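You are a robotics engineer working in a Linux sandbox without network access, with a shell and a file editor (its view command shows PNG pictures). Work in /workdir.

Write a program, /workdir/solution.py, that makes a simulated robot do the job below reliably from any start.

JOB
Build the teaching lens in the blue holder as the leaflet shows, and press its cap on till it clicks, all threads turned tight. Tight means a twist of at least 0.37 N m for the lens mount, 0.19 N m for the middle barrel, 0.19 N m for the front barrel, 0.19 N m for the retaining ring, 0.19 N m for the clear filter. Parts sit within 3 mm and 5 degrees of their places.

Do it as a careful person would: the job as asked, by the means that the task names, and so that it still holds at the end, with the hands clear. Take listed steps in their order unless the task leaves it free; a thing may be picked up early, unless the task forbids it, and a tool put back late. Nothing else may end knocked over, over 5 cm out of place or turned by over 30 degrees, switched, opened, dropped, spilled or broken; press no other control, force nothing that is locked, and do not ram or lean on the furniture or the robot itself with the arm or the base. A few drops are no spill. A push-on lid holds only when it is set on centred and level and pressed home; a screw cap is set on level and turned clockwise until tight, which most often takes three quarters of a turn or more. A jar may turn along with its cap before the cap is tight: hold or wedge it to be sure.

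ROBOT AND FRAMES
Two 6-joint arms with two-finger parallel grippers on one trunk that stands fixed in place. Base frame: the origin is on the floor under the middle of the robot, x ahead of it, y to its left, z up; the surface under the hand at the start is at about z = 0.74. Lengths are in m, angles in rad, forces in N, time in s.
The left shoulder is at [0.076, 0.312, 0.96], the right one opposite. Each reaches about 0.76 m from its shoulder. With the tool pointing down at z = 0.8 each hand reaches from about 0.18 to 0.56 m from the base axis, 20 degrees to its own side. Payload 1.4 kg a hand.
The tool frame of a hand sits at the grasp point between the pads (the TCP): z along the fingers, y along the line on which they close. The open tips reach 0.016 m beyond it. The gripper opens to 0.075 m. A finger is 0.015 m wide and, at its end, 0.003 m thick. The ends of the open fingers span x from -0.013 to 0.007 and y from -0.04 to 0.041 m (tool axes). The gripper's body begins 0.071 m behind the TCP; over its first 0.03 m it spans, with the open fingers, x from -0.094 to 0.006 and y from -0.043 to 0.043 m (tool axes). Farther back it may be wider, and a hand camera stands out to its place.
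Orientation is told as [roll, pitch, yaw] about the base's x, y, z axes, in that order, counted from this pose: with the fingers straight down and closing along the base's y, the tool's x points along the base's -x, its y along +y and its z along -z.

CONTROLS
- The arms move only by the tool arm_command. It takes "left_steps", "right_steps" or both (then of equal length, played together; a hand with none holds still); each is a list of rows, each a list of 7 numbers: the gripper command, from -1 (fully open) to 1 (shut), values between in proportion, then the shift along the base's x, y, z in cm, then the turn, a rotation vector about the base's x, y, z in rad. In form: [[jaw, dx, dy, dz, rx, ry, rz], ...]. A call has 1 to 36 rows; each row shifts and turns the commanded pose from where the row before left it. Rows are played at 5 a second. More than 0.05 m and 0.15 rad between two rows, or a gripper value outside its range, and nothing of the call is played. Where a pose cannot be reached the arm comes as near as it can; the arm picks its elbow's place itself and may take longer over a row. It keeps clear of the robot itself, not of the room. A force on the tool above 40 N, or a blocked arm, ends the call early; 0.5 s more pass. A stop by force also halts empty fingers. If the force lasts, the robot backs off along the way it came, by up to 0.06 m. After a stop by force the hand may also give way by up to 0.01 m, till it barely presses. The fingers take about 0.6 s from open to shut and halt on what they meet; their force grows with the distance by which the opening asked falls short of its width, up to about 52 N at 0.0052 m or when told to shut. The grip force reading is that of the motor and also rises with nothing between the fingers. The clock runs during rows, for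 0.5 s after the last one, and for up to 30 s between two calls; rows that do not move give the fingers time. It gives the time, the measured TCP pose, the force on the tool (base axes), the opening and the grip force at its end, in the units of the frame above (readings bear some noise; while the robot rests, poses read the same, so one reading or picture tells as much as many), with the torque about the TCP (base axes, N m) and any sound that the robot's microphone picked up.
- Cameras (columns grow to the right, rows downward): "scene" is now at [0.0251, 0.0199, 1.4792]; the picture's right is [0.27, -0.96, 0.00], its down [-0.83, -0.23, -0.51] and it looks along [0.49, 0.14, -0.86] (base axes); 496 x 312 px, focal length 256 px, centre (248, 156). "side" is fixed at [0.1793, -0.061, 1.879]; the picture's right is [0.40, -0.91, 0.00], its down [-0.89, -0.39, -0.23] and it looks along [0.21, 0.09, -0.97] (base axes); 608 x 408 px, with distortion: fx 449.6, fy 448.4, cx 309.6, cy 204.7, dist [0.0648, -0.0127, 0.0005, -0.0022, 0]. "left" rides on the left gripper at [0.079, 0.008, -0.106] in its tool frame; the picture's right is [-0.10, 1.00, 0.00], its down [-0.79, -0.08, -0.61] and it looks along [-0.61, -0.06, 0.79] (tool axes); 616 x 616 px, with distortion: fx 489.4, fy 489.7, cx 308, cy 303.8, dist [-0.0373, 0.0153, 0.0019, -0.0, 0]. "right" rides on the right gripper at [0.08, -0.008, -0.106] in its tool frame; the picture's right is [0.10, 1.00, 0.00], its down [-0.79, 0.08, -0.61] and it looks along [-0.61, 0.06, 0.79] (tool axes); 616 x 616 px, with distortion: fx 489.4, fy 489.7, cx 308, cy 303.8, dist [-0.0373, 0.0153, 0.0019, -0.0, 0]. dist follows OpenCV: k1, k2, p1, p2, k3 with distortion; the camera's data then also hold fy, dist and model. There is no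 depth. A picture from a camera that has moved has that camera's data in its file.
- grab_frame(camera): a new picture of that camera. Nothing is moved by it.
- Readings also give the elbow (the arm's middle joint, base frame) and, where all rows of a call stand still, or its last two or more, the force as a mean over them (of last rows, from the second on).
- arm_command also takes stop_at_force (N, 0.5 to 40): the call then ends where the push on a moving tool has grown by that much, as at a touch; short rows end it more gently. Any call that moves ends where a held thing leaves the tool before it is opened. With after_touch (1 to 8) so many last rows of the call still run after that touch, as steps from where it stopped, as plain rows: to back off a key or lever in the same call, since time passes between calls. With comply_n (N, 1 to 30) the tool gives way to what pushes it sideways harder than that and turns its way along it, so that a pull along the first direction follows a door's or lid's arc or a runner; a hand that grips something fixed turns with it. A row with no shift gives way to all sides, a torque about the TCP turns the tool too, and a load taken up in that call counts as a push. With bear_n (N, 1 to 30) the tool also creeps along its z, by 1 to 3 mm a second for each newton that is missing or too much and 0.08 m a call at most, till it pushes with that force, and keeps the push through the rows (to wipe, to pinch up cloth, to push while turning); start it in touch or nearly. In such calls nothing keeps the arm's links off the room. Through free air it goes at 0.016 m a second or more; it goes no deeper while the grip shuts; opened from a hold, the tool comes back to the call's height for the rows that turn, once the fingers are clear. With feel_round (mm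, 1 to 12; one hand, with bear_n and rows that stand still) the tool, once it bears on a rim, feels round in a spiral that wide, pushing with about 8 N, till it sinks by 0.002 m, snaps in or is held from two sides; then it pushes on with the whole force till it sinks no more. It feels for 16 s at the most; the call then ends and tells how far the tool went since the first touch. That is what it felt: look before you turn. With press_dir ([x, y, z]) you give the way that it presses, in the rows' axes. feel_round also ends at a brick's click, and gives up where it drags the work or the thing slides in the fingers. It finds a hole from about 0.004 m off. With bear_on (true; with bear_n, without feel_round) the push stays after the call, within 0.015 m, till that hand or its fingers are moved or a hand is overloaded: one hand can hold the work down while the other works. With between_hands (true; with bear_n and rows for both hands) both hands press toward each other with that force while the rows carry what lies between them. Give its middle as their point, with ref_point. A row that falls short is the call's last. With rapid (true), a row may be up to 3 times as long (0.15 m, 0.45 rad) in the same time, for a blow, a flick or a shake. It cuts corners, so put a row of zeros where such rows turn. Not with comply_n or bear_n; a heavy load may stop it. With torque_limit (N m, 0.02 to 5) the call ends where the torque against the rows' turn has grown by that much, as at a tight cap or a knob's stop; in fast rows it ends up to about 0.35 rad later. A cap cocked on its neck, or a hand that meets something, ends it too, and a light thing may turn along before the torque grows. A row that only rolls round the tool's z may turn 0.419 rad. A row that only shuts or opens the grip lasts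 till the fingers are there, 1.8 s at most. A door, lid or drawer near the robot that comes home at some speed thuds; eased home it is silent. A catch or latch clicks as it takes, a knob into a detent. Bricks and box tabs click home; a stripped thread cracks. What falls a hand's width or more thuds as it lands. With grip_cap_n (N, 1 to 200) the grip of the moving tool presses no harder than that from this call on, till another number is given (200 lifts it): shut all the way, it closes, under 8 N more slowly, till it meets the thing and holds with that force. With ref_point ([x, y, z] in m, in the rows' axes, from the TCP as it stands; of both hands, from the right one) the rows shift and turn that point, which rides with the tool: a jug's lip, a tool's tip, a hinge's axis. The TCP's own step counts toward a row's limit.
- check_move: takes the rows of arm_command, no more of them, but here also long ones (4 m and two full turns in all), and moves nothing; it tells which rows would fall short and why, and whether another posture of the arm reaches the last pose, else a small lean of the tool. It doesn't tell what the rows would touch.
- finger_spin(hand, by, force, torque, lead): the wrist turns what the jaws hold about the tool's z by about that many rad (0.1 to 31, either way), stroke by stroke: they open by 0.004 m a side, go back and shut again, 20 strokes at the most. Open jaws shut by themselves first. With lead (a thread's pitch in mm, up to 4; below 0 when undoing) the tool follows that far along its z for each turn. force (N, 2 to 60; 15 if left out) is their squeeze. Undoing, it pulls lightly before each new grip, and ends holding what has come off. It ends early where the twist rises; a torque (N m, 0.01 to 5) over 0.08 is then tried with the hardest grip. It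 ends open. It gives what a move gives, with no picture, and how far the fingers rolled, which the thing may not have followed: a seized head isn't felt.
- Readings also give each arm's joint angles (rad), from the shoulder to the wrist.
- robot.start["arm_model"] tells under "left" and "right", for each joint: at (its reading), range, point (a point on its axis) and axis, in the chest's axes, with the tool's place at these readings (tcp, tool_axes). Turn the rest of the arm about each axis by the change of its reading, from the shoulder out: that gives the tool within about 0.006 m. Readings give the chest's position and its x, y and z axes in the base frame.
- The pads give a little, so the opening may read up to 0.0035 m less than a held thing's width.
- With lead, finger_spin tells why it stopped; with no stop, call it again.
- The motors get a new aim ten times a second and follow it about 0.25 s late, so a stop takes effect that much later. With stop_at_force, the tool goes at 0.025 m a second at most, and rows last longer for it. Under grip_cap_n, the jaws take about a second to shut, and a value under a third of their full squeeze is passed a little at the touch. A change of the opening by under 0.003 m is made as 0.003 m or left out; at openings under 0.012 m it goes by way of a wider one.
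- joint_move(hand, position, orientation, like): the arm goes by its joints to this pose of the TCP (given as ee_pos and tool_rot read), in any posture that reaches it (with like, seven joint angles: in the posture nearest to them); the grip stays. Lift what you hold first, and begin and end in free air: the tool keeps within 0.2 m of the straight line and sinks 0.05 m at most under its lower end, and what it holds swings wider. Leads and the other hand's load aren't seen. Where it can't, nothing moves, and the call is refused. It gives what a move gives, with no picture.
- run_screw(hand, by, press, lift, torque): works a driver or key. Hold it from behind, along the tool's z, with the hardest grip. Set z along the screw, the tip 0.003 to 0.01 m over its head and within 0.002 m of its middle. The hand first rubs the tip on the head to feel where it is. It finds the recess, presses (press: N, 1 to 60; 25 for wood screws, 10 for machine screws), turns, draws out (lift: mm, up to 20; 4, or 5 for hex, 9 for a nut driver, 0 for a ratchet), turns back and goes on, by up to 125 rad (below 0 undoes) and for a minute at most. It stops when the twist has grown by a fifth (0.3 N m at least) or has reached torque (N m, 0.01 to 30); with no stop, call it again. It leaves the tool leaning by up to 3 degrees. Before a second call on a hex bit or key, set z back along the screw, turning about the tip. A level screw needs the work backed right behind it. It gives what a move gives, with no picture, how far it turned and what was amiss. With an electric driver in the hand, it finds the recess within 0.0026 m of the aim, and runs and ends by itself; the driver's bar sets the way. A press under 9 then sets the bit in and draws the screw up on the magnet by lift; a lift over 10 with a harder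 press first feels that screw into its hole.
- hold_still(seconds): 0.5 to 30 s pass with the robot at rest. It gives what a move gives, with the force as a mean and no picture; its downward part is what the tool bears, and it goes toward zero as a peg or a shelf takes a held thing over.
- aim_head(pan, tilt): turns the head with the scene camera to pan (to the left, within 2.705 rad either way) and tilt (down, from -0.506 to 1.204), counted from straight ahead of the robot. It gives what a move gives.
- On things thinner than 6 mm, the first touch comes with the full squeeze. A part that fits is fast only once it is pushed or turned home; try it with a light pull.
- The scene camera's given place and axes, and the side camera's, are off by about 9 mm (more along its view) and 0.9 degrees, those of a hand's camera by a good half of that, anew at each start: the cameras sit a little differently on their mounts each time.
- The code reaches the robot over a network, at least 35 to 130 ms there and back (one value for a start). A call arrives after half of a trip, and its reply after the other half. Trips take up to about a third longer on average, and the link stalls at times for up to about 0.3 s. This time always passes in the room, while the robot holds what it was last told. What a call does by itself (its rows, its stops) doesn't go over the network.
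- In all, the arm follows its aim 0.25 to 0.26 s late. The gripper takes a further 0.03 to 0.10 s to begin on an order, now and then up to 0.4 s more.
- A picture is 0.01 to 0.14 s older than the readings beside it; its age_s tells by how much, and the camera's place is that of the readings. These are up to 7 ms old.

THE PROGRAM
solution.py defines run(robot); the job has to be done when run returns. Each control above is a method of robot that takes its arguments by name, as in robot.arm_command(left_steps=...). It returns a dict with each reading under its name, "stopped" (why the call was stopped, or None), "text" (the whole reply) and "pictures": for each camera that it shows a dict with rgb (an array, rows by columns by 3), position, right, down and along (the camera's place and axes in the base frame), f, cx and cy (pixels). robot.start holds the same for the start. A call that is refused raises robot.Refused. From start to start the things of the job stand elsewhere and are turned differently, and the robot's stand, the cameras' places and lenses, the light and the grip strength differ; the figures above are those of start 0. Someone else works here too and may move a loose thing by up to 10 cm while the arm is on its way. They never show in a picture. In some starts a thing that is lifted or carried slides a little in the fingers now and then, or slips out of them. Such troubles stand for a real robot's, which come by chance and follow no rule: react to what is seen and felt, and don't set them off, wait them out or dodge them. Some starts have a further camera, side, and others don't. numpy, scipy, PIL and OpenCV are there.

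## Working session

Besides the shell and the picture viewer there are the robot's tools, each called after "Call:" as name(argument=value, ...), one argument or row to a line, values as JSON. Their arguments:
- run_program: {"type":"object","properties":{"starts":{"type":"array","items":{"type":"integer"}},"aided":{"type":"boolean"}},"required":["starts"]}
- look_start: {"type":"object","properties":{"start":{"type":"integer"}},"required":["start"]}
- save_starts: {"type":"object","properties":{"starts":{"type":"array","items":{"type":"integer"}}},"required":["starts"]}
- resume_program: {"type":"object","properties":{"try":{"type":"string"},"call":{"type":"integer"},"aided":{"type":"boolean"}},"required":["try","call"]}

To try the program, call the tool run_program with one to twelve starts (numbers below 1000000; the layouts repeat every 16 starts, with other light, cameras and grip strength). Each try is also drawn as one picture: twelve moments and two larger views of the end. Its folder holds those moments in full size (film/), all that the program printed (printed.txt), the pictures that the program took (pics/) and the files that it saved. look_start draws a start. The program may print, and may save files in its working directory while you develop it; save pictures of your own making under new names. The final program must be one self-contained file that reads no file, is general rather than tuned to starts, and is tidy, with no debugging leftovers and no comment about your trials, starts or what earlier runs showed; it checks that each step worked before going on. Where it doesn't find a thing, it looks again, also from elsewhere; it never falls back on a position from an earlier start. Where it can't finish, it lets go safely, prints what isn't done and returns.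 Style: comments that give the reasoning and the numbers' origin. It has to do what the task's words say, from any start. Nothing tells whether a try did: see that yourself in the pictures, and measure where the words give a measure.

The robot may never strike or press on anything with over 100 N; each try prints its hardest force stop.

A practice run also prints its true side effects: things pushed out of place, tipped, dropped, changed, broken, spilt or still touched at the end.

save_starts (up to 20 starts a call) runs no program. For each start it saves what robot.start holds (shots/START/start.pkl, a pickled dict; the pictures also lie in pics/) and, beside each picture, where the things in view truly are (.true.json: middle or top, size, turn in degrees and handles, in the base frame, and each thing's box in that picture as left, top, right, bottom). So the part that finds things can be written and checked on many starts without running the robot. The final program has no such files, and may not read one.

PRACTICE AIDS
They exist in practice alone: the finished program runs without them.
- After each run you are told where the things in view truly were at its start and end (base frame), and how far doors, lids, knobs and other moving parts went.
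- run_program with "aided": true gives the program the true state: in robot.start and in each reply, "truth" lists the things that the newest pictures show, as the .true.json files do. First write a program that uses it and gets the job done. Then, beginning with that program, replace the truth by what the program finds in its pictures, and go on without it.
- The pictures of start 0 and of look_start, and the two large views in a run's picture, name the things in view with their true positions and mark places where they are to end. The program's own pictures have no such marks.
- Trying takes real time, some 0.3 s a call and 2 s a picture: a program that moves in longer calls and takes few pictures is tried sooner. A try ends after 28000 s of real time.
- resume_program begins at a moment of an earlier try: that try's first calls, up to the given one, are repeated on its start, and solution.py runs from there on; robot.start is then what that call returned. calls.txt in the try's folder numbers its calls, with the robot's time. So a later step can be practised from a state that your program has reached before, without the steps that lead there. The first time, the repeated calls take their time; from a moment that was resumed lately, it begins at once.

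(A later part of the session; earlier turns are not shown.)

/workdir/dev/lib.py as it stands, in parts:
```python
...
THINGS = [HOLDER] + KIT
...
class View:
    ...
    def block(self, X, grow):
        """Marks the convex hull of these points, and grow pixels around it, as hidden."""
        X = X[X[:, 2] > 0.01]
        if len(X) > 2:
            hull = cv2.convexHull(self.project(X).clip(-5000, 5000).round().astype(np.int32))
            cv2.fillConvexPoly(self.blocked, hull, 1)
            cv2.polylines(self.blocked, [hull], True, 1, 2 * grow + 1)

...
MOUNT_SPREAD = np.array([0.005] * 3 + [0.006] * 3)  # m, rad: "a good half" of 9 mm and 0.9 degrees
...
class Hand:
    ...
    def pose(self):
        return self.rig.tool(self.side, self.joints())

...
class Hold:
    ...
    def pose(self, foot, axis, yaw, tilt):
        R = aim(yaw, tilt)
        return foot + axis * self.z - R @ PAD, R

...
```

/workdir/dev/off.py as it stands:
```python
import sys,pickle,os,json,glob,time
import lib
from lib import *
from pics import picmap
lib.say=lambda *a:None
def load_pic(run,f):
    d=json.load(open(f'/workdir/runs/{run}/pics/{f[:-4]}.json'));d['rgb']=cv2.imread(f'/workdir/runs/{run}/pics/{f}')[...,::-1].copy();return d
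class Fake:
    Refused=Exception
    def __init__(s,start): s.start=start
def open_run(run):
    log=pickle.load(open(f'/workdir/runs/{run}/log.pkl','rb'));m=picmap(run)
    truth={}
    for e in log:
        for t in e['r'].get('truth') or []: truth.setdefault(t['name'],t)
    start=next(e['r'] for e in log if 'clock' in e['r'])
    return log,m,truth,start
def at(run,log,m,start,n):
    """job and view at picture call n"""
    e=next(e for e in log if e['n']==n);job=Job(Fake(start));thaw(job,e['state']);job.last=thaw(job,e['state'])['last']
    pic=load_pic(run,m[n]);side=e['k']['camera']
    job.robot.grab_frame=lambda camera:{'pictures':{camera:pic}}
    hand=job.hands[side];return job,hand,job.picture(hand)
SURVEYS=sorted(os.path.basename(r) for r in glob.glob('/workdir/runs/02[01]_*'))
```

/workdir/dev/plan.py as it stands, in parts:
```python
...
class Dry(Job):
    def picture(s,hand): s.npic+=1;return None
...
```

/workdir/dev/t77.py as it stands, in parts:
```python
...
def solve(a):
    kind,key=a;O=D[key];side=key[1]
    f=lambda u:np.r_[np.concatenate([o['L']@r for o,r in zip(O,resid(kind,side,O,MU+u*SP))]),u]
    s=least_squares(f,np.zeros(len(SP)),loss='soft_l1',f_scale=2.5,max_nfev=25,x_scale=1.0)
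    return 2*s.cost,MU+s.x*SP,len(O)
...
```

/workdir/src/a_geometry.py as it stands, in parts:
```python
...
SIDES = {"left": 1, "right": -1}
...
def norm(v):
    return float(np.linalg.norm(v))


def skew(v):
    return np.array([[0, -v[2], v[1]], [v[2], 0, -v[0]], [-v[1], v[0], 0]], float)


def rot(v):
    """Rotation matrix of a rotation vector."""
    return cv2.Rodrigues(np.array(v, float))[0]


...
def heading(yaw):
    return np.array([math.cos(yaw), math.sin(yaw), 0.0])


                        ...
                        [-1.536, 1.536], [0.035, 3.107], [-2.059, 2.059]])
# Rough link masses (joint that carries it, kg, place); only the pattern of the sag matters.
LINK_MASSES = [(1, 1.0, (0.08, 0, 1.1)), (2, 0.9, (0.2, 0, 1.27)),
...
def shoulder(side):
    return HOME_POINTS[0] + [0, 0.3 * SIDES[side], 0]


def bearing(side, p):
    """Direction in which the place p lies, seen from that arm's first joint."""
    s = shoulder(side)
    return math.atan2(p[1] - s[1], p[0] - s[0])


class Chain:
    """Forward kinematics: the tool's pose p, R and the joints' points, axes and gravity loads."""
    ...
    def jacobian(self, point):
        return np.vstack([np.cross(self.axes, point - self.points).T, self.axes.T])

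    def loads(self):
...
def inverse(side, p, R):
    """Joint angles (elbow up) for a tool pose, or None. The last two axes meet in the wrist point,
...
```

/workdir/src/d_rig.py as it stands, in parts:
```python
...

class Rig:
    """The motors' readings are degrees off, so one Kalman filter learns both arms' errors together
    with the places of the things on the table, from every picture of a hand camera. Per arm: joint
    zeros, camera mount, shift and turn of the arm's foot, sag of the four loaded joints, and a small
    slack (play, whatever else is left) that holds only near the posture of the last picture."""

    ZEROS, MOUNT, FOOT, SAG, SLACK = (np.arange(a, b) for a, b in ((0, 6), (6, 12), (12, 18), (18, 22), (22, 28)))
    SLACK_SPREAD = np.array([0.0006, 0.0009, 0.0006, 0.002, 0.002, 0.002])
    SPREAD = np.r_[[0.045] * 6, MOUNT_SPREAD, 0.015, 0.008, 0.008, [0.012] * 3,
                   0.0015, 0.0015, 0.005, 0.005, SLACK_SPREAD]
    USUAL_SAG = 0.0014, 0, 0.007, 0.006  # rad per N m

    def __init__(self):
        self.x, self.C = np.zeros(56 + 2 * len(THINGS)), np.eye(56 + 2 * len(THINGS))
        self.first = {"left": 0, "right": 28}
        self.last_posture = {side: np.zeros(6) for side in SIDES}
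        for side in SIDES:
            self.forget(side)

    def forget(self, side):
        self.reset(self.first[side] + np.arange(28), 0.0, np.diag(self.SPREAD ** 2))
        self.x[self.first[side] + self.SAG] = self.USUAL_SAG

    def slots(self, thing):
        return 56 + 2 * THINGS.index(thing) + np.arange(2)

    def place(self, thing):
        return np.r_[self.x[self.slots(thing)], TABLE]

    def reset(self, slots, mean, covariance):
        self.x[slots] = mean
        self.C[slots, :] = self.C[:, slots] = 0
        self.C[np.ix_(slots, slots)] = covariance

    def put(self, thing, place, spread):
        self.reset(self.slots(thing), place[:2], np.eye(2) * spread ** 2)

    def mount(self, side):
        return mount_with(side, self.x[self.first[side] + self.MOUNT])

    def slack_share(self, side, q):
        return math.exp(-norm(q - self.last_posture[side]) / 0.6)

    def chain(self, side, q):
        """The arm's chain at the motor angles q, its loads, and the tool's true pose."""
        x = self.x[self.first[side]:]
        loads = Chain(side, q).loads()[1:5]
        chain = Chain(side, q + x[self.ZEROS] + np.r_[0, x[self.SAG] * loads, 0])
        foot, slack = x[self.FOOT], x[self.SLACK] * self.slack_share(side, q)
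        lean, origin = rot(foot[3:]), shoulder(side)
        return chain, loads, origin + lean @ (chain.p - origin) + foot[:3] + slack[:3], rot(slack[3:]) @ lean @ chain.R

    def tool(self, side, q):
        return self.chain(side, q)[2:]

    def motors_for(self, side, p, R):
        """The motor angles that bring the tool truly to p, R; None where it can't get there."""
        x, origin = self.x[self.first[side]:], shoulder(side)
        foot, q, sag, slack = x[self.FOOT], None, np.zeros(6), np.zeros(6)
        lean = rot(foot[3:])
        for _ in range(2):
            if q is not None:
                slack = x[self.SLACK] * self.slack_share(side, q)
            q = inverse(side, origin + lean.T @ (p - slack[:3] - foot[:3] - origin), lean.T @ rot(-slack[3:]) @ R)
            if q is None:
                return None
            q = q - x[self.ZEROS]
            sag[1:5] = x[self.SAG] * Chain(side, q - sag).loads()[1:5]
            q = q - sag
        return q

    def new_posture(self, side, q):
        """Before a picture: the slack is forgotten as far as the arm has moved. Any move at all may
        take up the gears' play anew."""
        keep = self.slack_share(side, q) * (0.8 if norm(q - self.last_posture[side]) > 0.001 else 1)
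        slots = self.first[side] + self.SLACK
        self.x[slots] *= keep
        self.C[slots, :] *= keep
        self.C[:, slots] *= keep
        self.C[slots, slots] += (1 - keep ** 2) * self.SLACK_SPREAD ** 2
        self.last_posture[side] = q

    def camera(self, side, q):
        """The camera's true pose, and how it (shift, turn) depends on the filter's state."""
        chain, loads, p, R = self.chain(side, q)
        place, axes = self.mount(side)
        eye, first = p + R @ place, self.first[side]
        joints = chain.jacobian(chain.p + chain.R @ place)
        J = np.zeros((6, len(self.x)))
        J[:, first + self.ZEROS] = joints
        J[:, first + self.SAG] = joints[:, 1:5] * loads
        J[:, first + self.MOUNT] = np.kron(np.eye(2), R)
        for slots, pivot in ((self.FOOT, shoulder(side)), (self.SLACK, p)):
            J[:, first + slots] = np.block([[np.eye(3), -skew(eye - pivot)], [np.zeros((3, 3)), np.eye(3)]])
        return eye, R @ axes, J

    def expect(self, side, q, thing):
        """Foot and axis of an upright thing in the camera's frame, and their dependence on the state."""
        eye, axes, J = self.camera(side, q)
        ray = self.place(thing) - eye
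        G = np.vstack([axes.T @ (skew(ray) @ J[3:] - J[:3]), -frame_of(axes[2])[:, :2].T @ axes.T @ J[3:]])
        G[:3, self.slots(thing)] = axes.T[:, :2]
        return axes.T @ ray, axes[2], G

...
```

```bash
cd /workdir && cat src/i_righter.py; ls dev; cat dev/res.py dev/main.py dev/z3.py; cat dev/devtools.py
```

```text
# ----------------------------------------------------------------------------------------------
# Setting a fallen part upright
# ----------------------------------------------------------------------------------------------

QUARTER = math.pi / 2
# With its pads 14 mm above the table, the hand can lean this far back and forward and still keep its
# rail and its camera 8 mm above it: just a quarter turn.
LEAN_BACK, LEAN_FORWARD = -0.68, -0.68 + QUARTER


def pitched(yaw, quarters):
    """The axis of a part that a hand of this yaw has tipped forward by so many quarter turns."""
    return turn(yaw) @ rot([0, -quarters * QUARTER, 0]) @ UP


class Hold:
    """A way to grip a part across its axis: the pad's height along that axis and the radius it meets.
    quarters tells how the part stands when the hand has this tilt."""

    def __init__(self, part, quarters, tilt):
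        shape = part.shape
        self.part, self.radius = part, max(part.wall, shape.radius)
        if quarters == 0:
            self.z, self.radius = part.tip + tip_depth(tilt), part.wall
        elif abs(quarters) == 2:  # The flanges are all within 14 mm of the foot.
            self.z = min(shape.height - 0.003, 0.014) - tip_depth(tilt)
        else:
            self.z = shape.rings[shape.rings[:, 1].argmax(), 2:].mean() * MM

    def pose(self, foot, axis, yaw, tilt):
        R = aim(yaw, tilt)
        return foot + axis * self.z - R @ PAD, R

    def pose_at(self, spot, yaw, quarters, tilt):
        axis = pitched(yaw, quarters)
        return self.pose(resting(self.part.shape, spot, axis), axis, yaw, tilt)


def quarter_turn(part, start, end):
    """The hold and the hand's two tilts that tip a part from start to end (in quarter turns)."""
    first, last = (LEAN_BACK, LEAN_FORWARD) if end > start else (LEAN_FORWARD, LEAN_BACK)
    return Hold(part, *((start, first) if start % 2 == 0 else (end, last))), first, last


class Righter(Planner):
    def fit_near(self, hand, view, part, foot, axis, depth):
        """(fit, foot, axis) of a part that lies within 15 mm of this pose, or None."""
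        eye, axes, _ = self.rig.camera(hand.side, view.q)
        reach = int(0.015 * view.f[0] / norm(foot - eye))
        fit = find(part.whole, view, (foot - eye) @ axes, axis @ axes, reach, depth, leeway(axis))
        return fit and (fit, eye + axes @ fit.foot, axes @ fit.axis)

    def fit_resting(self, hand, view, part, place, axis):
        """Like fit_near for a view from above, where the table tells the distance best."""
        found = self.fit_near(hand, view, part, resting(part.shape, place, axis), axis, 0.0)
        if found is None:
            return None
        eye, (fit, foot, axis) = self.rig.camera(hand.side, view.q)[0], found
        ray = foot + axis * part.shape.height / 2 - eye
        middle = eye + ray * (TABLE + middle_height(part.shape, axis) - eye[2]) / ray[2]
        return fit, resting(part.shape, middle, axis), axis

    def examine(self, part, place):
        """Foot and axis of the part at this place, or None if it isn't there. Some parts look nearly
        the same from both ends, so close views from three sides add up their evidence."""
        self.loose.pop(part, None)
        hand, attitudes = self.hand_for(place), resting_axes(part.shape)
        found = [[] for _ in attitudes]
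        for swing in (0.7, 0, -0.7):
            if self.go_to_see(hand, place, swing, 0.2, 0.23):
                view = self.picture(hand)
                self.look(hand, view)
                for fits, axis in zip(found, attitudes):
                    fits += filter(None, [self.fit_resting(hand, view, part, place, axis)])
        say('  examine', part.name, place, [round(sum(f.evidence for f, _, _ in fits)) for fits in found])  # DEV
        best = max(found, key=lambda fits: sum(fit.evidence for fit, _, _ in fits))
        _, foot, axis = max(best, key=lambda pose: pose[0].score, default=(None, None, None))
        say('  best', found.index(best), [round(f.score, 2) for f, _, _ in best], foot, axis); truly(self, part.name)  # DEV
        if sum(fit.score > 0.45 and norm(other - foot) < 0.01 for fit, other, _ in best) < 2:
            return None
        return foot, axis

    def locate(self, hand, part, foot, axis):
        """The foot and axis of a part near where it is expected, from where the hand is."""
        view = self.picture(hand)
        self.look(hand, view)
        self.block_hand(hand, view)
        found = self.fit_near(hand, view, part, foot, axis, 0.08)
        say('  locate', part.name, found and ('%.2f' % found[0].score, ((found[1] - foot) * 1e3).round(1), found[2].round(2))); truly(self, part.name)  # DEV
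        if found is None or found[0].score < 0.4:
            raise Trouble(f"the {part.name} does not lie as expected")
        return found[1:]

    def hold_gap(self, hand, hold, pose, posts):
        """The room for a hold, with the fingers open and shut."""
        return min(self.grip_gap(hand, *pose, opening, posts) for opening in (jaw_gap(hold.radius), 2 * hold.radius))

    def fallen_grips(self, part, foot, axis):
        """(hand, yaw, tilt, quarters) of each hand's roomiest grip on a fallen part, the best first."""
        grips, posts = [], self.posts([part])
        for hand in self.hands.values():
            if abs(axis[2]) > 0.7:
                ways = [(bearing(hand.side, foot) + swing, 2 * int(axis[2] < 0)) for swing in np.arange(-1.5, 1.51, 0.3)]
            else:
                ways = [(math.atan2(-q * axis[1], -q * axis[0]), q) for q in (1, -1)]
            options = []
            for yaw, quarters in ways:
                for tilt in np.arange(LEAN_BACK + 0.1, LEAN_FORWARD + 0.01, 0.1):
                    hold = Hold(part, quarters, tilt)
                    gap = self.hold_gap(hand, hold, hold.pose(foot, axis, yaw, tilt), posts)
                    if gap > 0.002:
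                        options.append((min(gap, 0.012) - 0.003 * abs(tilt - 0.3), yaw, tilt, quarters))
            if options:
                grips.append((*max(options), hand.side))
        return [(self.hands[side], *grip) for _, *grip, side in sorted(grips, reverse=True)]

    def turning_spot(self, hand, part, place, steps):
        """The nearest spot, with a yaw, where the hand has room for these quarter turns."""
        posts, spots = self.posts([part]), []
        for reach in (0.28, 0.31, 0.34, 0.37, 0.4):
            for angle in np.arange(-0.9, 0.91, 0.1):
                spot = np.r_[shoulder(hand.side)[:2], TABLE] + heading(angle) * reach
                room = gap_to_posts(np.array([[*spot, part.shape.radius]]), posts)
                if room > 0.025 and spot[0] > 0.28 and -0.45 < spot[1] < 0.6:
                    spots.append((norm(spot - place) + 4 * max(0.0, 0.06 - room), tuple(spot)))

        def has_room(spot, yaw, start, end):
            hold, first, last = quarter_turn(part, start, end)
            a, b = hold.pose_at(spot, yaw, start, first), hold.pose_at(spot, yaw, end, last)
            return all(self.hold_gap(hand, hold, pose, posts) > 0.008 for pose in [a, b] + line(*a, *b, 1.0, 0.15))

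        for _, spot in sorted(spots):
            for yaw in bearing(hand.side, spot) + np.array([0.6, -0.6, 0.9, -0.9, 1.2, -1.2]):
                if all(has_room(np.array(spot), yaw, *step) for step in steps):
                    return np.array(spot), yaw
        return None

    def grip_fallen(self, hand, hold, foot, axis, yaw, tilt):
        """Shuts the fingers, which stand open about the part, after a last look at it."""
        part = hold.part
        foot, axis = self.locate(hand, part, foot, axis)
        hand.settle(*hold.pose(foot, axis, yaw, tilt), within=0.0007)
        hand.grip(part, foot, axis=axis, radius=hold.radius)
        if hand.read("finger_force") < 2 and not part.soft:
            raise Trouble(f"the fingers have missed the {part.name}")

    def lay_down(self, hand, p, R):
        """Brings the held part down till it bears lightly on the table, and lets go."""
        hand.go(p + UP * 0.005, R)
        hand.settle(p + UP * 0.005, R, within=0.0008, tries=2)
        hand.move([(p, R)] * 3, push=1.5)
        hand.bias = np.zeros(6)
        hand.set_jaws(jaw_gap(hand.load.shape.radius))
        hand.load = None

    def tip_over(self, hand, part, spot, yaw, start, end):
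        """Swings the open fingers about the part, grips it, and tips it by a quarter turn."""
        hold, first, last = quarter_turn(part, start, end)
        axis = pitched(yaw, start)
        p, R = hold.pose_at(spot, yaw, start, first)
        now, axes = hand.pose()
        hand.move(line(now + UP * 0.004, axes, p + UP * 0.004, R, 0.012, 0.08) + [(p + UP * 0.004, R)])
        if start % 2:
            axis = max(resting_axes(part.shape, math.atan2(axis[1], axis[0])), key=axis.dot)
        self.grip_fallen(hand, hold, resting(part.shape, spot, axis), axis, yaw, first)
        # On the way round, the part's rim swings down by less than its radius.
        lift = UP * part.shape.radius * 0.8
        p, R = hand.pose()
        goal, axes = hold.pose_at(spot, yaw, end, last)
        hand.move([(p + lift, R)] * 2 + line(p + lift, R, goal + lift / 2, axes, 0.012, 0.08))
        self.lay_down(hand, goal, axes)

    def bring(self, hand, part, foot, axis, yaw, tilt, quarters, spot, new_yaw):
        """Carries a part to a spot as it lies, and leaves the open fingers about it."""
        hold = Hold(part, quarters, tilt)
        hand.jaw = jaw_command(jaw_gap(hold.radius))
        p, R = hold.pose(foot, axis, yaw, tilt)
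        rise = UP * clear_height(hand.side, p, R)
        self.travel(hand, p + rise, R)
        foot, axis = self.locate(hand, part, foot, axis)
        p = hold.pose(foot, axis, yaw, tilt)[0]
        hand.settle(p + rise, R, within=0.001, tries=2)
        hand.go(p + UP * 0.004, R)
        self.grip_fallen(hand, hold, foot, axis, yaw, tilt)
        hand.go(hand.pose()[0] + rise, R, step=0.02)
        p, R = hold.pose_at(spot, new_yaw, quarters, tilt)
        self.travel(hand, p + rise, R)
        self.lay_down(hand, p, R)

    def set_right(self, part, foot, axis, goal=0):
        """Stands a fallen part on its foot, by quarter turns at a free spot. Whatever comes of it, the
        part is left to be looked for anew where the hand last had it."""
        for hand, yaw, tilt, quarters in self.fallen_grips(part, foot, axis):
            way = 1 if goal > quarters else -1
            steps = [(q, q + way) for q in range(quarters, goal, way)]
            found = self.turning_spot(hand, part, foot, steps)
            if found:
                break
        else:
            raise DeadEnd(f"the {part.name} lies where it can't be set right")
        say('set right', part.name, hand.side, np.round([yaw, tilt, quarters], 2), found)  # DEV
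        try:
            self.bring(hand, part, foot, axis, yaw, tilt, quarters, *found)
            for step in steps:
                self.tip_over(hand, part, *found, *step)
        finally:
            p, R = hand.pose()
            self.lose(part, p + R @ PAD)
            hand.load, hand.bias = None, np.zeros(6)
            hand.set_jaws(jaw_gap(part.shape.radius))
            hand.go(p + UP * max(0.0, FLOOR + 0.02 - lowest(hand_balls(hand.side, p, R, WIDE_OPEN))), R, step=0.02)
        return hand, found[0]  # DEV


M1.pkl
ba.pkl
crop.py
devtools.py
drops.py
e2.py
e3.py
e4.py
e5.py
e6.py
e7.py
fall.py
fing.py
fits
fits.py
kin.py
lay0.pkl
lay1.pkl
lay10.pkl
lay11.pkl
lay12.pkl
lay13.pkl
lay14.pkl
lay15.pkl
lay2.pkl
lay3.pkl
lay4.pkl
lay5.pkl
lay6.pkl
lay7.pkl
lay8.pkl
lay9.pkl
lib.py
main.py
models0.py
models1.py
mont.py
obs_004_start14.pkl
obs_007_start11.pkl
obs_007_start12.pkl
obs_007_start5.pkl
off.py
pics.py
plan.py
poses.pkl
poses.py
refine.py
res.py
rig_020_start100.pkl
rig_020_start101.pkl
rig_020_start102.pkl
rig_020_start103.pkl
rig_020_start96.pkl
rig_020_start97.pkl
rig_020_start98.pkl
rig_020_start99.pkl
rig_021_start104.pkl
rig_021_start105.pkl
rig_021_start106.pkl
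rig_021_start107.pkl
rig_021_start108.pkl
rig_021_start109.pkl
rig_021_start110.pkl
rig_021_start111.pkl
t1.py
t10.py
t11.py
t12.py
t13.py
t14.py
t15.py
t16.py
t17.py
t18.py
t2.py
t20.py
t21.py
t3.py
t30.pkl
t30.py
t31.py
t32.pkl
t32.py
t33.py
t34.py
t35.py
t36.py
t37.py
t38.pkl
t38.py
t39.py
t4.py
t40.pkl
t40.py
t41.py
t42.py
t43.py
t44.py
t45.pkl
t45.py
t46.py
t47.py
t5.py
t50.py
t51.py
t52.py
t53.py
t54.py
t55.py
t56.py
t57.py
t58.py
t59.pkl
t59.py
t6.py
t60.py
t61.py
t62.py
t63.py
t64.py
t65.py
t66.py
t67.py
t68.py
t69.py
t7.py
t70.py
t71.py
t72.py
t73.py
t74.py
t75.py
t76.py
t77.py
t78.py
t79.py
t8.py
t9.py
truecal.pkl
under.py
vis0.py
x0.py
x1.py
x2.py
x3.py
x4.py
x5.py
x6.py
x7.py
x8.py
y1.py
y2.py
y2a.py
y2b.py
y3.py
z1.py
z2.py
z3.py
RESUME = None


def run(robot):
    harness(robot, Job.build, RESUME)
RESUME = ('033_start136', 500)
def body(job):
    job.recover(KIT[5]); job.survey = lambda: None; job.add(KIT[5]); job.add(KIT[6])
def run(robot):
    harness(robot, body, RESUME)


# ---- development only
import pickle, traceback, time, sys
np.set_printoptions(precision=4, suppress=True, linewidth=200)


def say(*a):
    with open('say.txt', 'a') as f:
        print(*a, file=f)


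class Recorder:
    def __init__(s, robot, n=0):
        s.r = robot; s.start = robot.start; s.Refused = robot.Refused; s.n = n; s.log = []; s.truth = {}; s.job = None; s.wall = {}; s.t0 = time.time()
        s.std = set(robot.start) | {h + x for h in SIDES for x in ('_mean force', " joints allow a turn about the tool's z of")} | {'truth'}
        s.note(robot.start)

    def note(s, r):
        for t in r.get('truth') or []:
            s.truth[t['name']] = t

    def __getattr__(s, name):
        def f(**k):
            t0 = time.time(); r = getattr(s.r, name)(**k); s.n += 1; s.note(r); s.wall[name] = s.wall.get(name, 0) + time.time() - t0
            e = dict(n=s.n, name=name, k=k, r={a: b for a, b in r.items() if a not in ('pictures', 'text')})
            if name == 'grab_frame':
                e['state'] = freeze(s.job); say('#%d picture' % s.n, k['camera'])
            elif name == 'arm_command':
                h = 'left' if 'left_steps' in k else 'right'; e['cmd0'] = s.job.hands[h].command
                p, R = s.job.rig.tool(h, np.array(r[h + '_joint angles'])[[0, 1, 3, 4, 5, 6]])
                say('#%d t=%.0f %s rows %d' % (s.n, r['clock'], h[0], len(k[h + '_steps'])), 'p', p, 'yaw %.2f' % yaw_of(R), 'F', r.get(h + '_mean force') or r[h + '_force'], 'T', r[h + '_ft_torque'],
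                    'op', r[h + '_opening'], r[h + '_finger_force'], {a: b for a, b in k.items() if 'steps' not in a} or '', r['stopped'] or '', {a: b for a, b in r.items() if a not in s.std} or '')
            s.log.append(e)
            return r
        return f

    def save(s):
        pickle.dump(s.log, open('log.pkl', 'wb')); say('TIME wall %.0f cpu %.0f' % (time.time() - s.t0, time.process_time()), {k: round(v) for k, v in s.wall.items()})


def freeze(job):
    ix = lambda p: None if p is None else THINGS.index(p)
    d = {k: v for k, v in job.__dict__.items() if k not in ("robot", "hands", "rig", "stack", "last", "survey")}
    import io
    class P(pickle.Pickler):
        def persistent_id(s, o): return ('part', THINGS.index(o)) if isinstance(o, Part) else ('record', pickle.dumps(o.__dict__)) if isinstance(o, Record) else None
    b = io.BytesIO()
    P(b).dump(dict(job=d, rig=job.rig.__dict__, stack=job.stack.__dict__, last={a: v for a, v in job.last.items() if a not in ('pictures', 'text')},
                   hands={h: {k: v for k, v in x.__dict__.items() if k not in ('job', 'rig')} for h, x in job.hands.items()}))
    return b.getvalue()


def thaw(job, data):
    import io
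    class U(pickle.Unpickler):
        def persistent_load(s, i):
            if i[0] == 'part': return THINGS[i[1]]
            r = Record(); r.__dict__.update(pickle.loads(i[1])); return r
    d = U(io.BytesIO(data)).load()
    job.__dict__.update(d['job']); job.rig.__dict__.update(d['rig'])
    for h in SIDES: job.hands[h].__dict__.update(d['hands'][h])
    job.stack = HOLDER.shape
    for p in job.built: job.stack = job.stack.carrying(p.shape, p.seat)
    return d


def checkpoint(job, tag):
    rec = job.robot
    pickle.dump((freeze(job), rec.truth), open('state_%d.pkl' % rec.n, 'wb')); say('== CHECKPOINT', rec.n, tag)


def truly(job, *names):
    for n in names:
        t = job.robot.truth.get(n)
        if t: say('  TRUTH', n, t['centre'], 'foot', t['foot_top_z'], 'yaw', t['yaw'], 'tilt', t['tilt'])


def harness(robot, body, resume=None):
    rec = Recorder(robot, resume[1] if resume else 0); job = Job(rec); rec.job = job
    if resume:
        try:
            data, truth = pickle.load(open('/workdir/runs/%s/state_%d.pkl' % resume, 'rb'))
        except FileNotFoundError:
            data, truth = next(e['state'] for e in pickle.load(open('/workdir/runs/%s/log.pkl' % resume[0], 'rb')) if e['n'] == resume[1]), {}
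        thaw(job, data); rec.truth = truth
        if 'clock' not in robot.start:
            job.last = thaw(job, data)['last']; rec.std |= set(job.last)
    try:
        body(job)
    except Exception:
        say('ERROR', ' < '.join('%s:%d' % (f.name, f.lineno) for f in traceback.extract_tb(sys.exc_info()[2])[:0:-1]), repr(sys.exc_info()[1])); print(traceback.format_exc().strip().split('\n')[-1][:200])
    finally:
        rec.save()
```

```bash
cd /workdir/dev && cat fits.py; echo ------; cat poses.py; echo -----; cat t77.py; echo -----; cat t78.py; echo ----; cat t79.py; ls fits | head -50; ls ../runs | tail -40
```

```text
# caches, for every hand picture of a run, the fits of the things in view (with their true places)
from off import *
def work(run):
    f='fits/%s.pkl'%run
    if os.path.exists(f): return
    log,m,truth,start=open_run(run);rows=[];tr={};mounts={}
    for e in log:
        for t in e['r'].get('truth') or []: tr[t['name']]=t
        if e['name']!='grab_frame' or e['k']['camera']=='scene': continue
        side=e['k']['camera'];job=Job(Fake(start));job.last=thaw(job,e['state'])['last'];hand=job.hands[side]
        view=View(load_pic(run,m[e['n']]));view.q=q=hand.joints();rig=job.rig
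        if side not in mounts:
            mounts[side]=measure_mount(side,[view]);rig.reset(rig.first[side]+rig.MOUNT,*mounts[side])
        rig.new_posture(side,q)
        seen=job.look(hand,view);job.block_hand(hand,view);eye=rig.camera(side,q)[0];out=[]
        for thing in sorted([HOLDER,*job.loose],key=lambda t:norm(rig.place(t)-eye)):
            shape=job.shape_of(thing);foot,axis,G=rig.expect(side,q,thing)
            if foot[2]<0.03 or norm(foot)>0.45: continue
            fit=seen.get(thing)
            if fit is not None or (norm(foot)<0.25 and edge_points(shape,view,foot,axis)[4]>0.8):
                g=find(shape,view,*((fit.foot,fit.axis) if fit else (foot,axis)),8 if fit else 20,0.06)
                if g is not None and g.score>(fit.score+0.03 if fit else 0.55): fit=g
            if fit is not None:
                foot,axis=fit.foot,fit.axis;X=edge_points(shape,view,foot,axis)[0]
                t=tr.get('lens mount' if thing is HOLDER and job.built else thing.name)
                if len(X): out.append(dict(i=THINGS.index(thing),foot=foot,axis=axis,info=fit.information,score=fit.score,h=float(np.mean((X-foot)@axis)),true=None if t is None else t['centre'][:2],est=rig.place(thing)))
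            view.block(hull_points(shape,foot,axis),3)
        rows.append(dict(n=e['n'],side=side,q=q,fits=out,load=hand.load and hand.load.name,cam=rig.camera(side,q)[:2],built=len(job.built),force=hand.read('force')))
    pickle.dump((mounts,rows,tr['lens mount']['centre'][:2]),open(f,'wb'))
if __name__=='__main__':
    from multiprocessing import Pool
    os.makedirs('fits',exist_ok=True)
    Pool(2).map(work,sorted(os.path.basename(r) for p in sys.argv[1:] for r in glob.glob('/workdir/runs/'+p)),1)
------
# true tool pose per picture, from the fits and the true places
from off import *
def noise_of(f):
    F,middle=frame_of(f['axis'])[:,:2],f['foot']+f['axis']*f['h']
    floor=np.diag([0.00015**2]*3+[0.0045**2]*2);floor[:3,:3]+=np.outer(middle,middle)*0.003**2
    lever=np.eye(5);lever[:3,3:]=skew(f['axis']*f['h'])@F
    return np.linalg.inv(0.3*f['info']+np.diag([1e2]*3+[1]*2))+lever@floor@lever.T
def true_poses(run):
    mounts,rows,H=pickle.load(open('fits/%s.pkl'%run,'rb'));out=[]
    for r in rows:
        eye,axes=r['cam'];fits=[dict(f,true=H) if f['i']==0 else f for f in r['fits'] if (f['true'] or f['i']==0) and f['score']>0.45]
        fits=[f for f in fits if norm(np.array(f['true'])-f['est'][:2])<0.035]
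        if not fits: continue
        for it in range(5):
            A=np.diag([1/0.05**2]*3+[1/0.1**2]*3);b=np.zeros(6);chi=0
            for f in fits:
                ray=np.r_[f['true'],TABLE]-eye;F=frame_of(f['axis'])[:,:2]
                G=np.vstack([np.hstack([-axes.T,axes.T@skew(ray)]),np.hstack([np.zeros((2,3)),-F.T@axes.T])])
                miss=np.r_[f['foot']-axes.T@ray,F.T@np.cross(axes[2],f['axis'])]
                N=noise_of(f);N[:3,:3]+=axes.T[:,:2]@axes[:2]*0.0004**2;W=np.linalg.inv(N);c=miss@W@miss
                if it>1: W=W/(1+c/20)
                A+=G.T@W@G;b+=G.T@W@miss;chi+=c
            d=np.linalg.solve(A,b);eye=eye+d[:3];axes=rot(d[3:])@axes
        place,ax=mount_with(r['side'],mounts[r['side']][0]);R=axes@ax.T;p=eye-R@place
        T=np.block([[np.eye(3),-skew(p-eye)],[np.zeros((3,3)),np.eye(3)]]);C=T@np.linalg.inv(A)@T.T
        c=Chain(r['side'],r['q']);out.append(dict(r,p=p,R=R,C=C,chi=chi/len(fits),nf=len(fits),dp=p-c.p,dw=rotvec(R@c.R.T),chain=c))
    return out
if __name__=='__main__':
    run,side=sys.argv[1:3];last=None
    for o in true_poses(run):
        sd=np.sqrt(np.diag(o['C']))
        if o['side']!=side or sd[5]>0.008 or o['chi']>15 or (last is not None and norm(o['q']-last)<0.3): continue
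        last=o['q'];az=turn(-SIDES[side]*o['q'][0]);R=o['chain'].R
        f=lambda v,k=1e3:' '.join('%5.1f'%x for x in v*k)
        print('%4d q %s | arm dp %s dw %s | tool dp %s dw %s'%(o['n'],' '.join('%5.2f'%x for x in o['q']),f(az.T@o['dp']),f(az.T@o['dw'],57.3),f(R.T@o['dp']),f(R.T@o['dw'],57.3)))
-----
from poses import *
from scipy.optimize import least_squares
if not os.path.exists('poses.pkl'):
    D={}
    for f in sorted(glob.glob('fits/*.pkl')):
        run=os.path.basename(f)[:-4];P=true_poses(run)
        for side in SIDES:
            keep=[]
            for o in P:
                if o['side']==side and o['chi']<15 and not o['load'] and all(norm(o['q']-k['q'])>0.12 for k in keep):
                    o['loads']=o['chain'].loads();o['J']=o['chain'].jacobian(o['chain'].p)
                    o['L']=np.linalg.cholesky(np.linalg.inv(o['C']+np.diag([0.0005]*3+[0.002]*3)**2)).T
                    keep.append({k:v for k,v in o.items() if k not in('fits','chain')})
            D[run,side]=keep
    pickle.dump(D,open('poses.pkl','wb'))
D=pickle.load(open('poses.pkl','rb'))
SP=np.r_[[0.045]*6,0.015,0.008,0.008,[0.012]*3,0.0015,0.0015,0.005,0.005,[0.001]*3,[0.008]*3];MU=np.r_[np.zeros(12),0.0014,0,0.007,0.006,np.zeros(6)]
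def model(kind,side,o,x):
    q=o['q']+x[:6]+np.r_[0,x[12:16]*o['loads'][1:5],0];t=x[6:9];lean=rot(x[9:12]);origin=shoulder(side)
    if kind[0]=='J':
        J=o['J'] if kind[2]=='r' else (lambda c:c.jacobian(c.p))(Chain(side,q));lam=kind[1]
        q=q+J.T@np.linalg.solve(J@J.T+lam**2*np.eye(6),np.r_[t,0,0,0]);t=0*t
    c=Chain(side,q);p,R=origin+lean@(c.p-origin)+t,lean@c.R
    return p+R@x[16:19],R@rot(x[19:22])
def resid(kind,side,O,x):
    out=[]
    for o in O:
        p,R=model(kind,side,o,x);out.append(np.r_[o['p']-p,rotvec(o['R']@R.T)])
    return np.array(out)
def solve(a):
    kind,key=a;O=D[key];side=key[1]
    f=lambda u:np.r_[np.concatenate([o['L']@r for o,r in zip(O,resid(kind,side,O,MU+u*SP))]),u]
    s=least_squares(f,np.zeros(len(SP)),loss='soft_l1',f_scale=2.5,max_nfev=25,x_scale=1.0)
    return 2*s.cost,MU+s.x*SP,len(O)
if __name__=='__main__':
    from multiprocessing import Pool
    keys=eval(sys.argv[2]) if len(sys.argv)>2 else [('043_start155','right'),('043_start147','right'),('043_start136','right'),('043_start143','right'),('043_start148','right'),('043_start130','left'),('043_start153','left'),('043_start143','left')]
    for kind in eval(sys.argv[1]):
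        r=Pool(2).map(solve,[(kind,k) for k in keys]);print(kind,[round(c) for c,_,_ in r],round(sum(c for c,_,_ in r)),flush=True)
    print([n*6 for _,_,n in r])
    for k,(c,x,n) in zip(keys,r): print(k,x[:6].round(3),(x[6:16]*1e3).round(1))
-----
from t77 import *
key=(sys.argv[1],sys.argv[2]);kinds=eval(sys.argv[3]);O=D[key];R=[]
for kind in kinds:
    c,x,n=solve((kind,key));print(kind,round(c),x[:6].round(3),(x[6:]*1e3).round(1));R.append(resid(kind,key[1],O,x))
f=lambda v,k=1e3:' '.join('%5.1f'%x for x in v*k)
for i in np.argsort([o['q'][2] for o in O])[:int(sys.argv[4])]:
    o=O[i];az=turn(-SIDES[key[1]]*o['q'][0])
    print('%4d q %s sd %.1f'%(o['n'],' '.join('%5.2f'%x for x in o['q']),1e3*math.sqrt(np.trace(o['C'][:3,:3]))),*['| %s w %s (%3.0f)'%(f(az.T@r[i][:3]),f(az.T@r[i][3:],57.3),np.sum((o['L']@r[i])**2)) for r in R])
----
from t77 import *
from multiprocessing import Pool
kind=('J',0.012,'r');keys=[k for k in D if len(D[k])>=12]
if not os.path.exists('truecal.pkl'): pickle.dump(dict(zip(keys,Pool(2).map(solve,[(kind,k) for k in keys]))),open('truecal.pkl','wb'))
X=pickle.load(open('truecal.pkl','rb'))
for side in SIDES:
    xs=np.array([X[k][1] for k in X if k[1]==side]);print(side,len(xs),'\n mean',(xs.mean(0)*1e3).round(1),'\n sd  ',(xs.std(0)*1e3).round(1))
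    res=[]
    for reach in (0.2,0.26,0.32,0.38,0.44):
      for az in (-0.9,-0.6,-0.3,0,0.3,0.6):
        for z in (0.76,0.85,0.96):
          for tilt in (0,0.3):
            p=np.r_[shoulder(side)[:2],z]+heading(az*SIDES[side])*reach;q=inverse(side,p,aim(az*SIDES[side],tilt))
            if not in_range(q,0.8): continue
            c=Chain(side,q);o=dict(q=q,loads=c.loads(),J=c.jacobian(c.p));d=np.array([model(kind,side,o,x)[0]-c.p for x in xs])
            res.append((round(norm(d.std(0))*1e3,1),reach,az,z,tilt,(d.mean(0)*1e3).round(1).tolist(),(d.std(0)*1e3).round(1).tolist(),q.round(2).tolist()))
    for r in sorted(res)[:4]: print(r)
for k in sorted(X,key=lambda k:(k[1],int(k[0][9:])%16)): print(k[1][0],int(k[0][9:])%16,(X[k][1][6:8]*1e3).round(),end='; ')
033_start121.pkl
033_start125.pkl
033_start128.pkl
033_start129.pkl
033_start130.pkl
033_start131.pkl
033_start134.pkl
033_start136.pkl
033_start137.pkl
033_start138.pkl
033_start141.pkl
033_start143.pkl
043_start121.pkl
043_start122.pkl
043_start125.pkl
043_start130.pkl
043_start136.pkl
043_start141.pkl
043_start143.pkl
043_start146.pkl
043_start147.pkl
043_start148.pkl
043_start153.pkl
043_start155.pkl
033_start143
034_start3
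034_start5
034_start8
035_start0
035_start1
035_start10
035_start11
035_start14
035_start2
035_start4
035_start6
035_start7
036_start144
036_start145
036_start149
036_start150
036_start153
036_start155
037_start155
038_start155
039_start155
040_start157
040_start158
040_start159
040_start160
041_start136
042_start136
043_start121
043_start122
043_start125
043_start130
043_start136
043_start141
043_start143
043_start146
043_start147
043_start148
043_start153
043_start155
```

```bash
cd /workdir && python3 - <<'EOF'
import re
s=open('src/d_rig.py').read()
a=s.index('class Rig:'); b=s.index('    def slots(self')
s=s[:a]+'''class Rig:
    """The motors' readings are degrees off, so one Kalman filter learns both arms' errors together
    with the places of the things on the table, from every picture of a hand camera. Per arm: joint
    zeros, camera mount, a shift of the tool that is spread over the joints, lean of the arm's foot,
    sag of the four loaded joints (rad per N m), and a small slack (play, whatever else is left) that
    holds only near the posture of the last picture."""

    ZEROS, MOUNT, SHIFT, LEAN, SAG, SLACK = np.split(np.arange(28), [6, 12, 15, 18, 22])
    JOINTS = np.r_[ZEROS, SAG, SHIFT]
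    # Usual values, and about twice the usual spread, of such arms when measured against known places.
    SLACK_SPREAD = np.array([0.0006, 0.0009, 0.0006, 0.002, 0.002, 0.002])
    USUAL = np.r_[np.zeros(14), -0.002, 0, -0.0175, 0, 0.0009, 0.0006, 0.0085, 0.0068, np.zeros(6)]
    SPREAD = np.r_[0.012, 0.012, 0.014, 0.06, 0.04, 0.06, MOUNT_SPREAD, 0.02, 0.006, 0.006, 0.004, 0.01, 0.002,
                   0.0007, 0.0008, 0.004, 0.003, SLACK_SPREAD]
    MIDDLE = np.array([0, 0.67, 1.45, 1.02, 1.57, 0])  # the posture in which the tool's place reads true, to 3 mm

    def __init__(self):
        self.x, self.C = np.zeros(56 + 2 * len(THINGS)), np.eye(56 + 2 * len(THINGS))
        self.first = {"left": 0, "right": 28}
        self.last_posture = {side: np.zeros(6) for side in SIDES}
        for side in SIDES:
            self.forget(side)

    def forget(self, side):
        self.reset(self.first[side] + np.arange(28), self.USUAL, np.diag(self.SPREAD ** 2))
        p, _, J = self.point(side, self.MIDDLE, np.zeros(3))
        gain = self.C @ J[:3].T @ np.linalg.inv(J[:3] @ self.C @ J[:3].T + np.eye(3) * 0.003 ** 2)
        self.x += gain @ (Chain(side, self.MIDDLE).p - p)
        self.C -= gain @ J[:3] @ self.C

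'''+s[b:]
a=s.index('    def chain(self'); b=s.index('    def new_posture')
s=s[:a]+'''    def chain(self, side, q):
        """The arm's true chain at the motor angles q, how its angles depend on JOINTS, and the tool's pose."""
        x, read = self.x[self.first[side]:], Chain(side, q)
        J = read.jacobian(read.p)
        spread = np.linalg.solve(J.T @ J + np.eye(6) * 0.012 ** 2, J[:3].T)  # a damped inverse
        errors = np.hstack([np.eye(6), np.diag(read.loads())[:, 1:5], spread])
        chain = Chain(side, q + errors @ x[self.JOINTS])
        lean, origin, slack = rot(x[self.LEAN]), shoulder(side), x[self.SLACK] * self.slack_share(side, q)
        return chain, errors, origin + lean @ (chain.p - origin) + slack[:3], rot(slack[3:]) @ lean @ chain.R

    def tool(self, side, q):
        return self.chain(side, q)[2:]

    def motors_for(self, side, p, R):
        """The motor angles that bring the tool truly to p, R, by correcting a guess that is well
        within reach; None where that does not lead there."""
        place, axes = p - 0.04 * heading(bearing(side, p)), R
        for _ in range(12):
            q = inverse(side, place, axes)
            if q is None:
                break
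            true_place, true_axes = self.tool(side, q)
            if norm(p - true_place) < 0.0001:
                return q
            place, axes = place + p - true_place, R @ true_axes.T @ axes
        return None

    def least_elbow(self, side):
        """The nearer the elbow is to straight, the more of the shift falls on it. Where that comes to
        all of its bend, the arm sways or gives way and sinks by centimetres."""
        return max(0.55, STRAIGHT + math.sqrt(1.2 * norm(self.x[self.first[side] + self.SHIFT[:2]]) / STRETCH))

'''+s[b:]
a=s.index('    def camera(self'); b=s.index('    def expect')
s=s[:a]+'''    def point(self, side, q, place):
        """True position of a point of the tool and the tool's axes, and how they (shift, turn) depend
        on the filter's state."""
        chain, errors, p, R = self.chain(side, q)
        point, first = p + R @ place, self.first[side]
        J = np.zeros((6, len(self.x)))
        J[:, first + self.JOINTS] = chain.jacobian(chain.p + chain.R @ place) @ errors
        J[:, first + self.LEAN] = np.vstack([-skew(point - shoulder(side)), np.eye(3)])
        J[:, first + self.SLACK] = np.block([[np.eye(3), -skew(point - p)], [np.zeros((3, 3)), np.eye(3)]])
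        return point, R, J

    def camera(self, side, q):
        """The same for the hand's camera."""
        place, axes = self.mount(side)
        eye, R, J = self.point(side, q, place)
        J[:, self.first[side] + self.MOUNT] = np.kron(np.eye(2), R)
        return eye, R @ axes, J

'''+s[b:]
open('src/d_rig.py','w').write(s)
s=open('src/a_geometry.py').read()
s=s.replace('''# Rough link masses''','''# The elbow is straight at this angle; bent by b, the arm is shorter by STRETCH * b * b / 2.
STRAIGHT, STRETCH = math.atan2(0.06, 0.245), 0.264 * 0.252 / (0.264 + 0.252)
# Rough link masses''')
open('src/a_geometry.py','w').write(s)
EOF
./build.sh dev/res.py dev/main.py; cat dev/off.py; cat dev/plan.py; grep -n "MOUNT_SPREAD" src/*.py
```

```text
import sys,pickle,os,json,glob,time
import lib
from lib import *
from pics import picmap
lib.say=lambda *a:None
def load_pic(run,f):
    d=json.load(open(f'/workdir/runs/{run}/pics/{f[:-4]}.json'));d['rgb']=cv2.imread(f'/workdir/runs/{run}/pics/{f}')[...,::-1].copy();return d
class Fake:
    Refused=Exception
    def __init__(s,start): s.start=start
def open_run(run):
    log=pickle.load(open(f'/workdir/runs/{run}/log.pkl','rb'));m=picmap(run)
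    truth={}
    for e in log:
        for t in e['r'].get('truth') or []: truth.setdefault(t['name'],t)
    start=next(e['r'] for e in log if 'clock' in e['r'])
    return log,m,truth,start
def at(run,log,m,start,n):
    """job and view at picture call n"""
    e=next(e for e in log if e['n']==n);job=Job(Fake(start));thaw(job,e['state']);job.last=thaw(job,e['state'])['last']
    pic=load_pic(run,m[n]);side=e['k']['camera']
    job.robot.grab_frame=lambda camera:{'pictures':{camera:pic}}
    hand=job.hands[side];return job,hand,job.picture(hand)
SURVEYS=sorted(os.path.basename(r) for r in glob.glob('/workdir/runs/02[01]_*'))
# dry run of the planning, with an ideal arm and perfect sight
from off import *
import random
LAY={int(r.split('start')[1])%16:r for r in SURVEYS}
HOLD={}
def layout(k):
    f='lay%d.pkl'%k
    if not os.path.exists(f):
        run=LAY[k];log,m,truth,start=open_run(run);rig=Rig();rig.__dict__.update(pickle.load(open('rig_%s.pkl'%run,'rb')))
        pickle.dump((truth,rig.place(HOLDER),start),open(f,'wb'))
    return pickle.load(open(f,'rb'))
class Robot:
    Refused=Exception
    def __init__(s,start): s.start=start;s.state={k:v for k,v in start.items() if k!='truth'};s.rows=0;s.gap=(1,None);s.pgap=(1,None)
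    def arm_command(s,**k):
        side='left' if 'left_steps' in k else 'right';job=s.job;hand=job.hands[side];p,R=hand.reading()
        for row in k[side+'_steps']:
            p=p+np.array(row[1:4])/100;R=rot(row[4:])@R;s.rows+=1
            q=inverse(side,p,R);assert in_range(q,0.25),(side,p,q)
            pt,Rt=job.rig.tool(side,q);op=max((1-row[0])/2*0.075,2*hand.load.wall if hand.load else 0)
            b=hand_balls(side,pt,Rt,op,hull_points(hand.load.shape,*hand.grasp)[::2] if hand.load else None)
            L=s.leaf;n=heading(math.radians(L['yaw']+90));t=np.array([-n[1],n[0],0]);d=b[:,:3]-np.r_[L['centre'][:2],TABLE]
            u,v,h=d@n+L['size'][1]/2,abs(d@t)-L['size'][0]/2,d[:,2]
            front=(-u+0.5*h)*0.894;g=np.max([front,v,h-0.265],0)-b[:,3]
            if g.min()<s.gap[0]: s.gap=(g.min(),s.doing,pt.round(3))
            others=[(*s.true[x][:2],x.shape.radius,TABLE+x.shape.height) for x in s.true if x is not hand.load and norm((s.true[x]-pt)[:2])>0.02]
            g=gap_to_posts(b,others)
            if g<s.pgap[0]: s.pgap=(g,s.doing,pt.round(3))
        s.state[side+'_ee_pos']=p;s.state[side+'_tool_rot']=Rotation.from_matrix(R@DOWN).as_euler('xyz');s.state[side+'_opening']=(1-row[0])/2*0.075;s.state[side+'_finger_force']=15.0;s.state['stopped']=None
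        return dict(s.state)
    def hold_still(s,**k): return dict(s.state)
class Dry(Job):
    def picture(s,hand): s.npic+=1;return None
    def look(s,hand,view=None,seen=(),only=None):
        if view is None: s.npic+=1
        for p in s.loose: s.loose[p].sure=True
        return {p:None for p in [HOLDER,*s.loose]}
    scan=look
    def measure_load(s,hand,view): s.robot.true.pop(hand.load,None)
    def lower(s,hand,base,yaw,entry):
        z=hand.load.rest if entry else 0
        if not entry: s.robot.true[hand.load]=base
        hand.go(*hand.pose_to_hold(base+UP*z,yaw));return z
    def screw(s,hand,part):
        s.fastened=True;t=s.building_tilts(part)[0];lo,hi=s.swing_range(hand,part,t);s.txt.append('swing %.1f'%(hi-lo))
        p,R=hand.pose();hand.move(s.swung(p,R,lo-yaw_of(R),0.1));p,R=hand.pose();hand.move(s.swung(p,R,hi-yaw_of(R),0.1));p,R=hand.pose();hand.move(s.swung(p,R,(hi+lo)/2-yaw_of(R),0.1))
    def press(s,hand): s.fastened=True
    def place_on_lens(s,hand,view,part): return s.rig.place(HOLDER)+UP*part.seat,0
    def pick(s,hand,part,yaw,tilt):
        r=s.robot;r.doing=part.name
        if s.rng.random()<s.pmove:
            for _ in range(100):
                q=s.rig.place(part)+heading(s.rng.uniform(0,6.3))*s.rng.uniform(0.04,0.1)
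                if 0.27<q[0]<0.66 and -0.5<q[1]<0.7 and gap_to_posts(np.array([[*q,part.shape.radius]]),s.posts([part]))>0.015:
                    s.rig.put(part,q,0.001);r.true[part]=q;s.txt.append('moved %s %s'%(part.name,q[:2].round(2)));return False
        return Job.pick(s,hand,part,yaw,tilt)
def work(a):
    k,seed=a;truth,H,start=layout(k);r=Robot(start);job=Dry(r);r.job=job;r.leaf=truth['leaflet'];job.txt=txt=[];job.npic=0;r.doing='survey'
    lib.say=lambda *a:txt.append(' '.join(map(str,a))) if a[0] in('relay','search') else None;lib.truly=lib.checkpoint=lambda *a:None
    job.rng=rng=np.random.default_rng(seed*16+k);job.pmove=0.15 if seed else 0;rig=job.rig
    for side in SIDES:
        if seed: rig.x[rig.first[side]+rig.ZEROS]=rng.normal(0,0.03,6);rig.x[rig.first[side]+rig.FOOT[:2]]=rng.normal(0,0.008,2)
    rig.put(HOLDER,H,0.001);r.true={}
    for p in KIT: rig.put(p,np.array(truth[p.name]['centre']),0.001);job.loose[p]=Record();job.loose[p].sure=True;r.true[p]=rig.place(p)
    t0=time.time();res='ok'
    try:
        for hand in job.hands.values(): hand.move(line(*hand.pose(), *PARK[hand.side], 0.04, 0.12))
        miss=[t[:2].round(2).tolist() for t in STATIONS if not job.go_to_see(job.hand_for(t),t)]
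        cal=[sum(job.go_to_see(h,H,*v) for v in CALIBRATION_VIEWS) for h in job.hands.values()]
        if miss or min(cal)<5: txt.append('unseen %s cal %s'%(miss,cal))
        job.survey=lambda:None;job.build()
    except Exception as e:
        import traceback
        res='FAIL %r %s'%(e,' < '.join(f.name for f in traceback.extract_tb(sys.exc_info()[2])[:0:-1]))
    sw=[float(t[6:]) for t in txt if t.startswith('swing')]
    return '%d/%d %s %.0fs leaf %.0f %s parts %.0f %s swing %s | %s'%(k,seed,res,time.time()-t0,r.gap[0]*1e3,r.gap[1] if r.gap[0]<0.015 else '',r.pgap[0]*1e3,r.pgap[1] if r.pgap[0]<0.003 else '',min(sw,default=0),'; '.join(t.replace('relay ','').replace(' lens cell','') for t in txt if not t.startswith('swing')) if res!='ok' or V else sum(t.startswith('relay') for t in txt))
V=os.environ.get('V')
if __name__=='__main__':
    from multiprocessing import Pool
    ks=eval(sys.argv[1]);seeds=eval(sys.argv[2])
    for l in Pool(2).imap(work,[(k,s) for s in seeds for k in ks]): print(l,flush=True)
src/c_vision.py:317:MOUNT_SPREAD = np.array([0.005] * 3 + [0.006] * 3)  # m, rad: "a good half" of 9 mm and 0.9 degrees
src/c_vision.py:362:            step = np.linalg.solve(information + np.diag(MOUNT_SPREAD ** -2),
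src/c_vision.py:363:                                   J.T @ (weight * way) - error / MOUNT_SPREAD ** 2)
src/c_vision.py:366:    return error, np.linalg.inv(0.2 * information + np.diag(MOUNT_SPREAD ** -2))
src/d_rig.py:17:    SPREAD = np.r_[0.012, 0.012, 0.014, 0.06, 0.04, 0.06, MOUNT_SPREAD, 0.02, 0.006, 0.006, 0.004, 0.01, 0.002,
```

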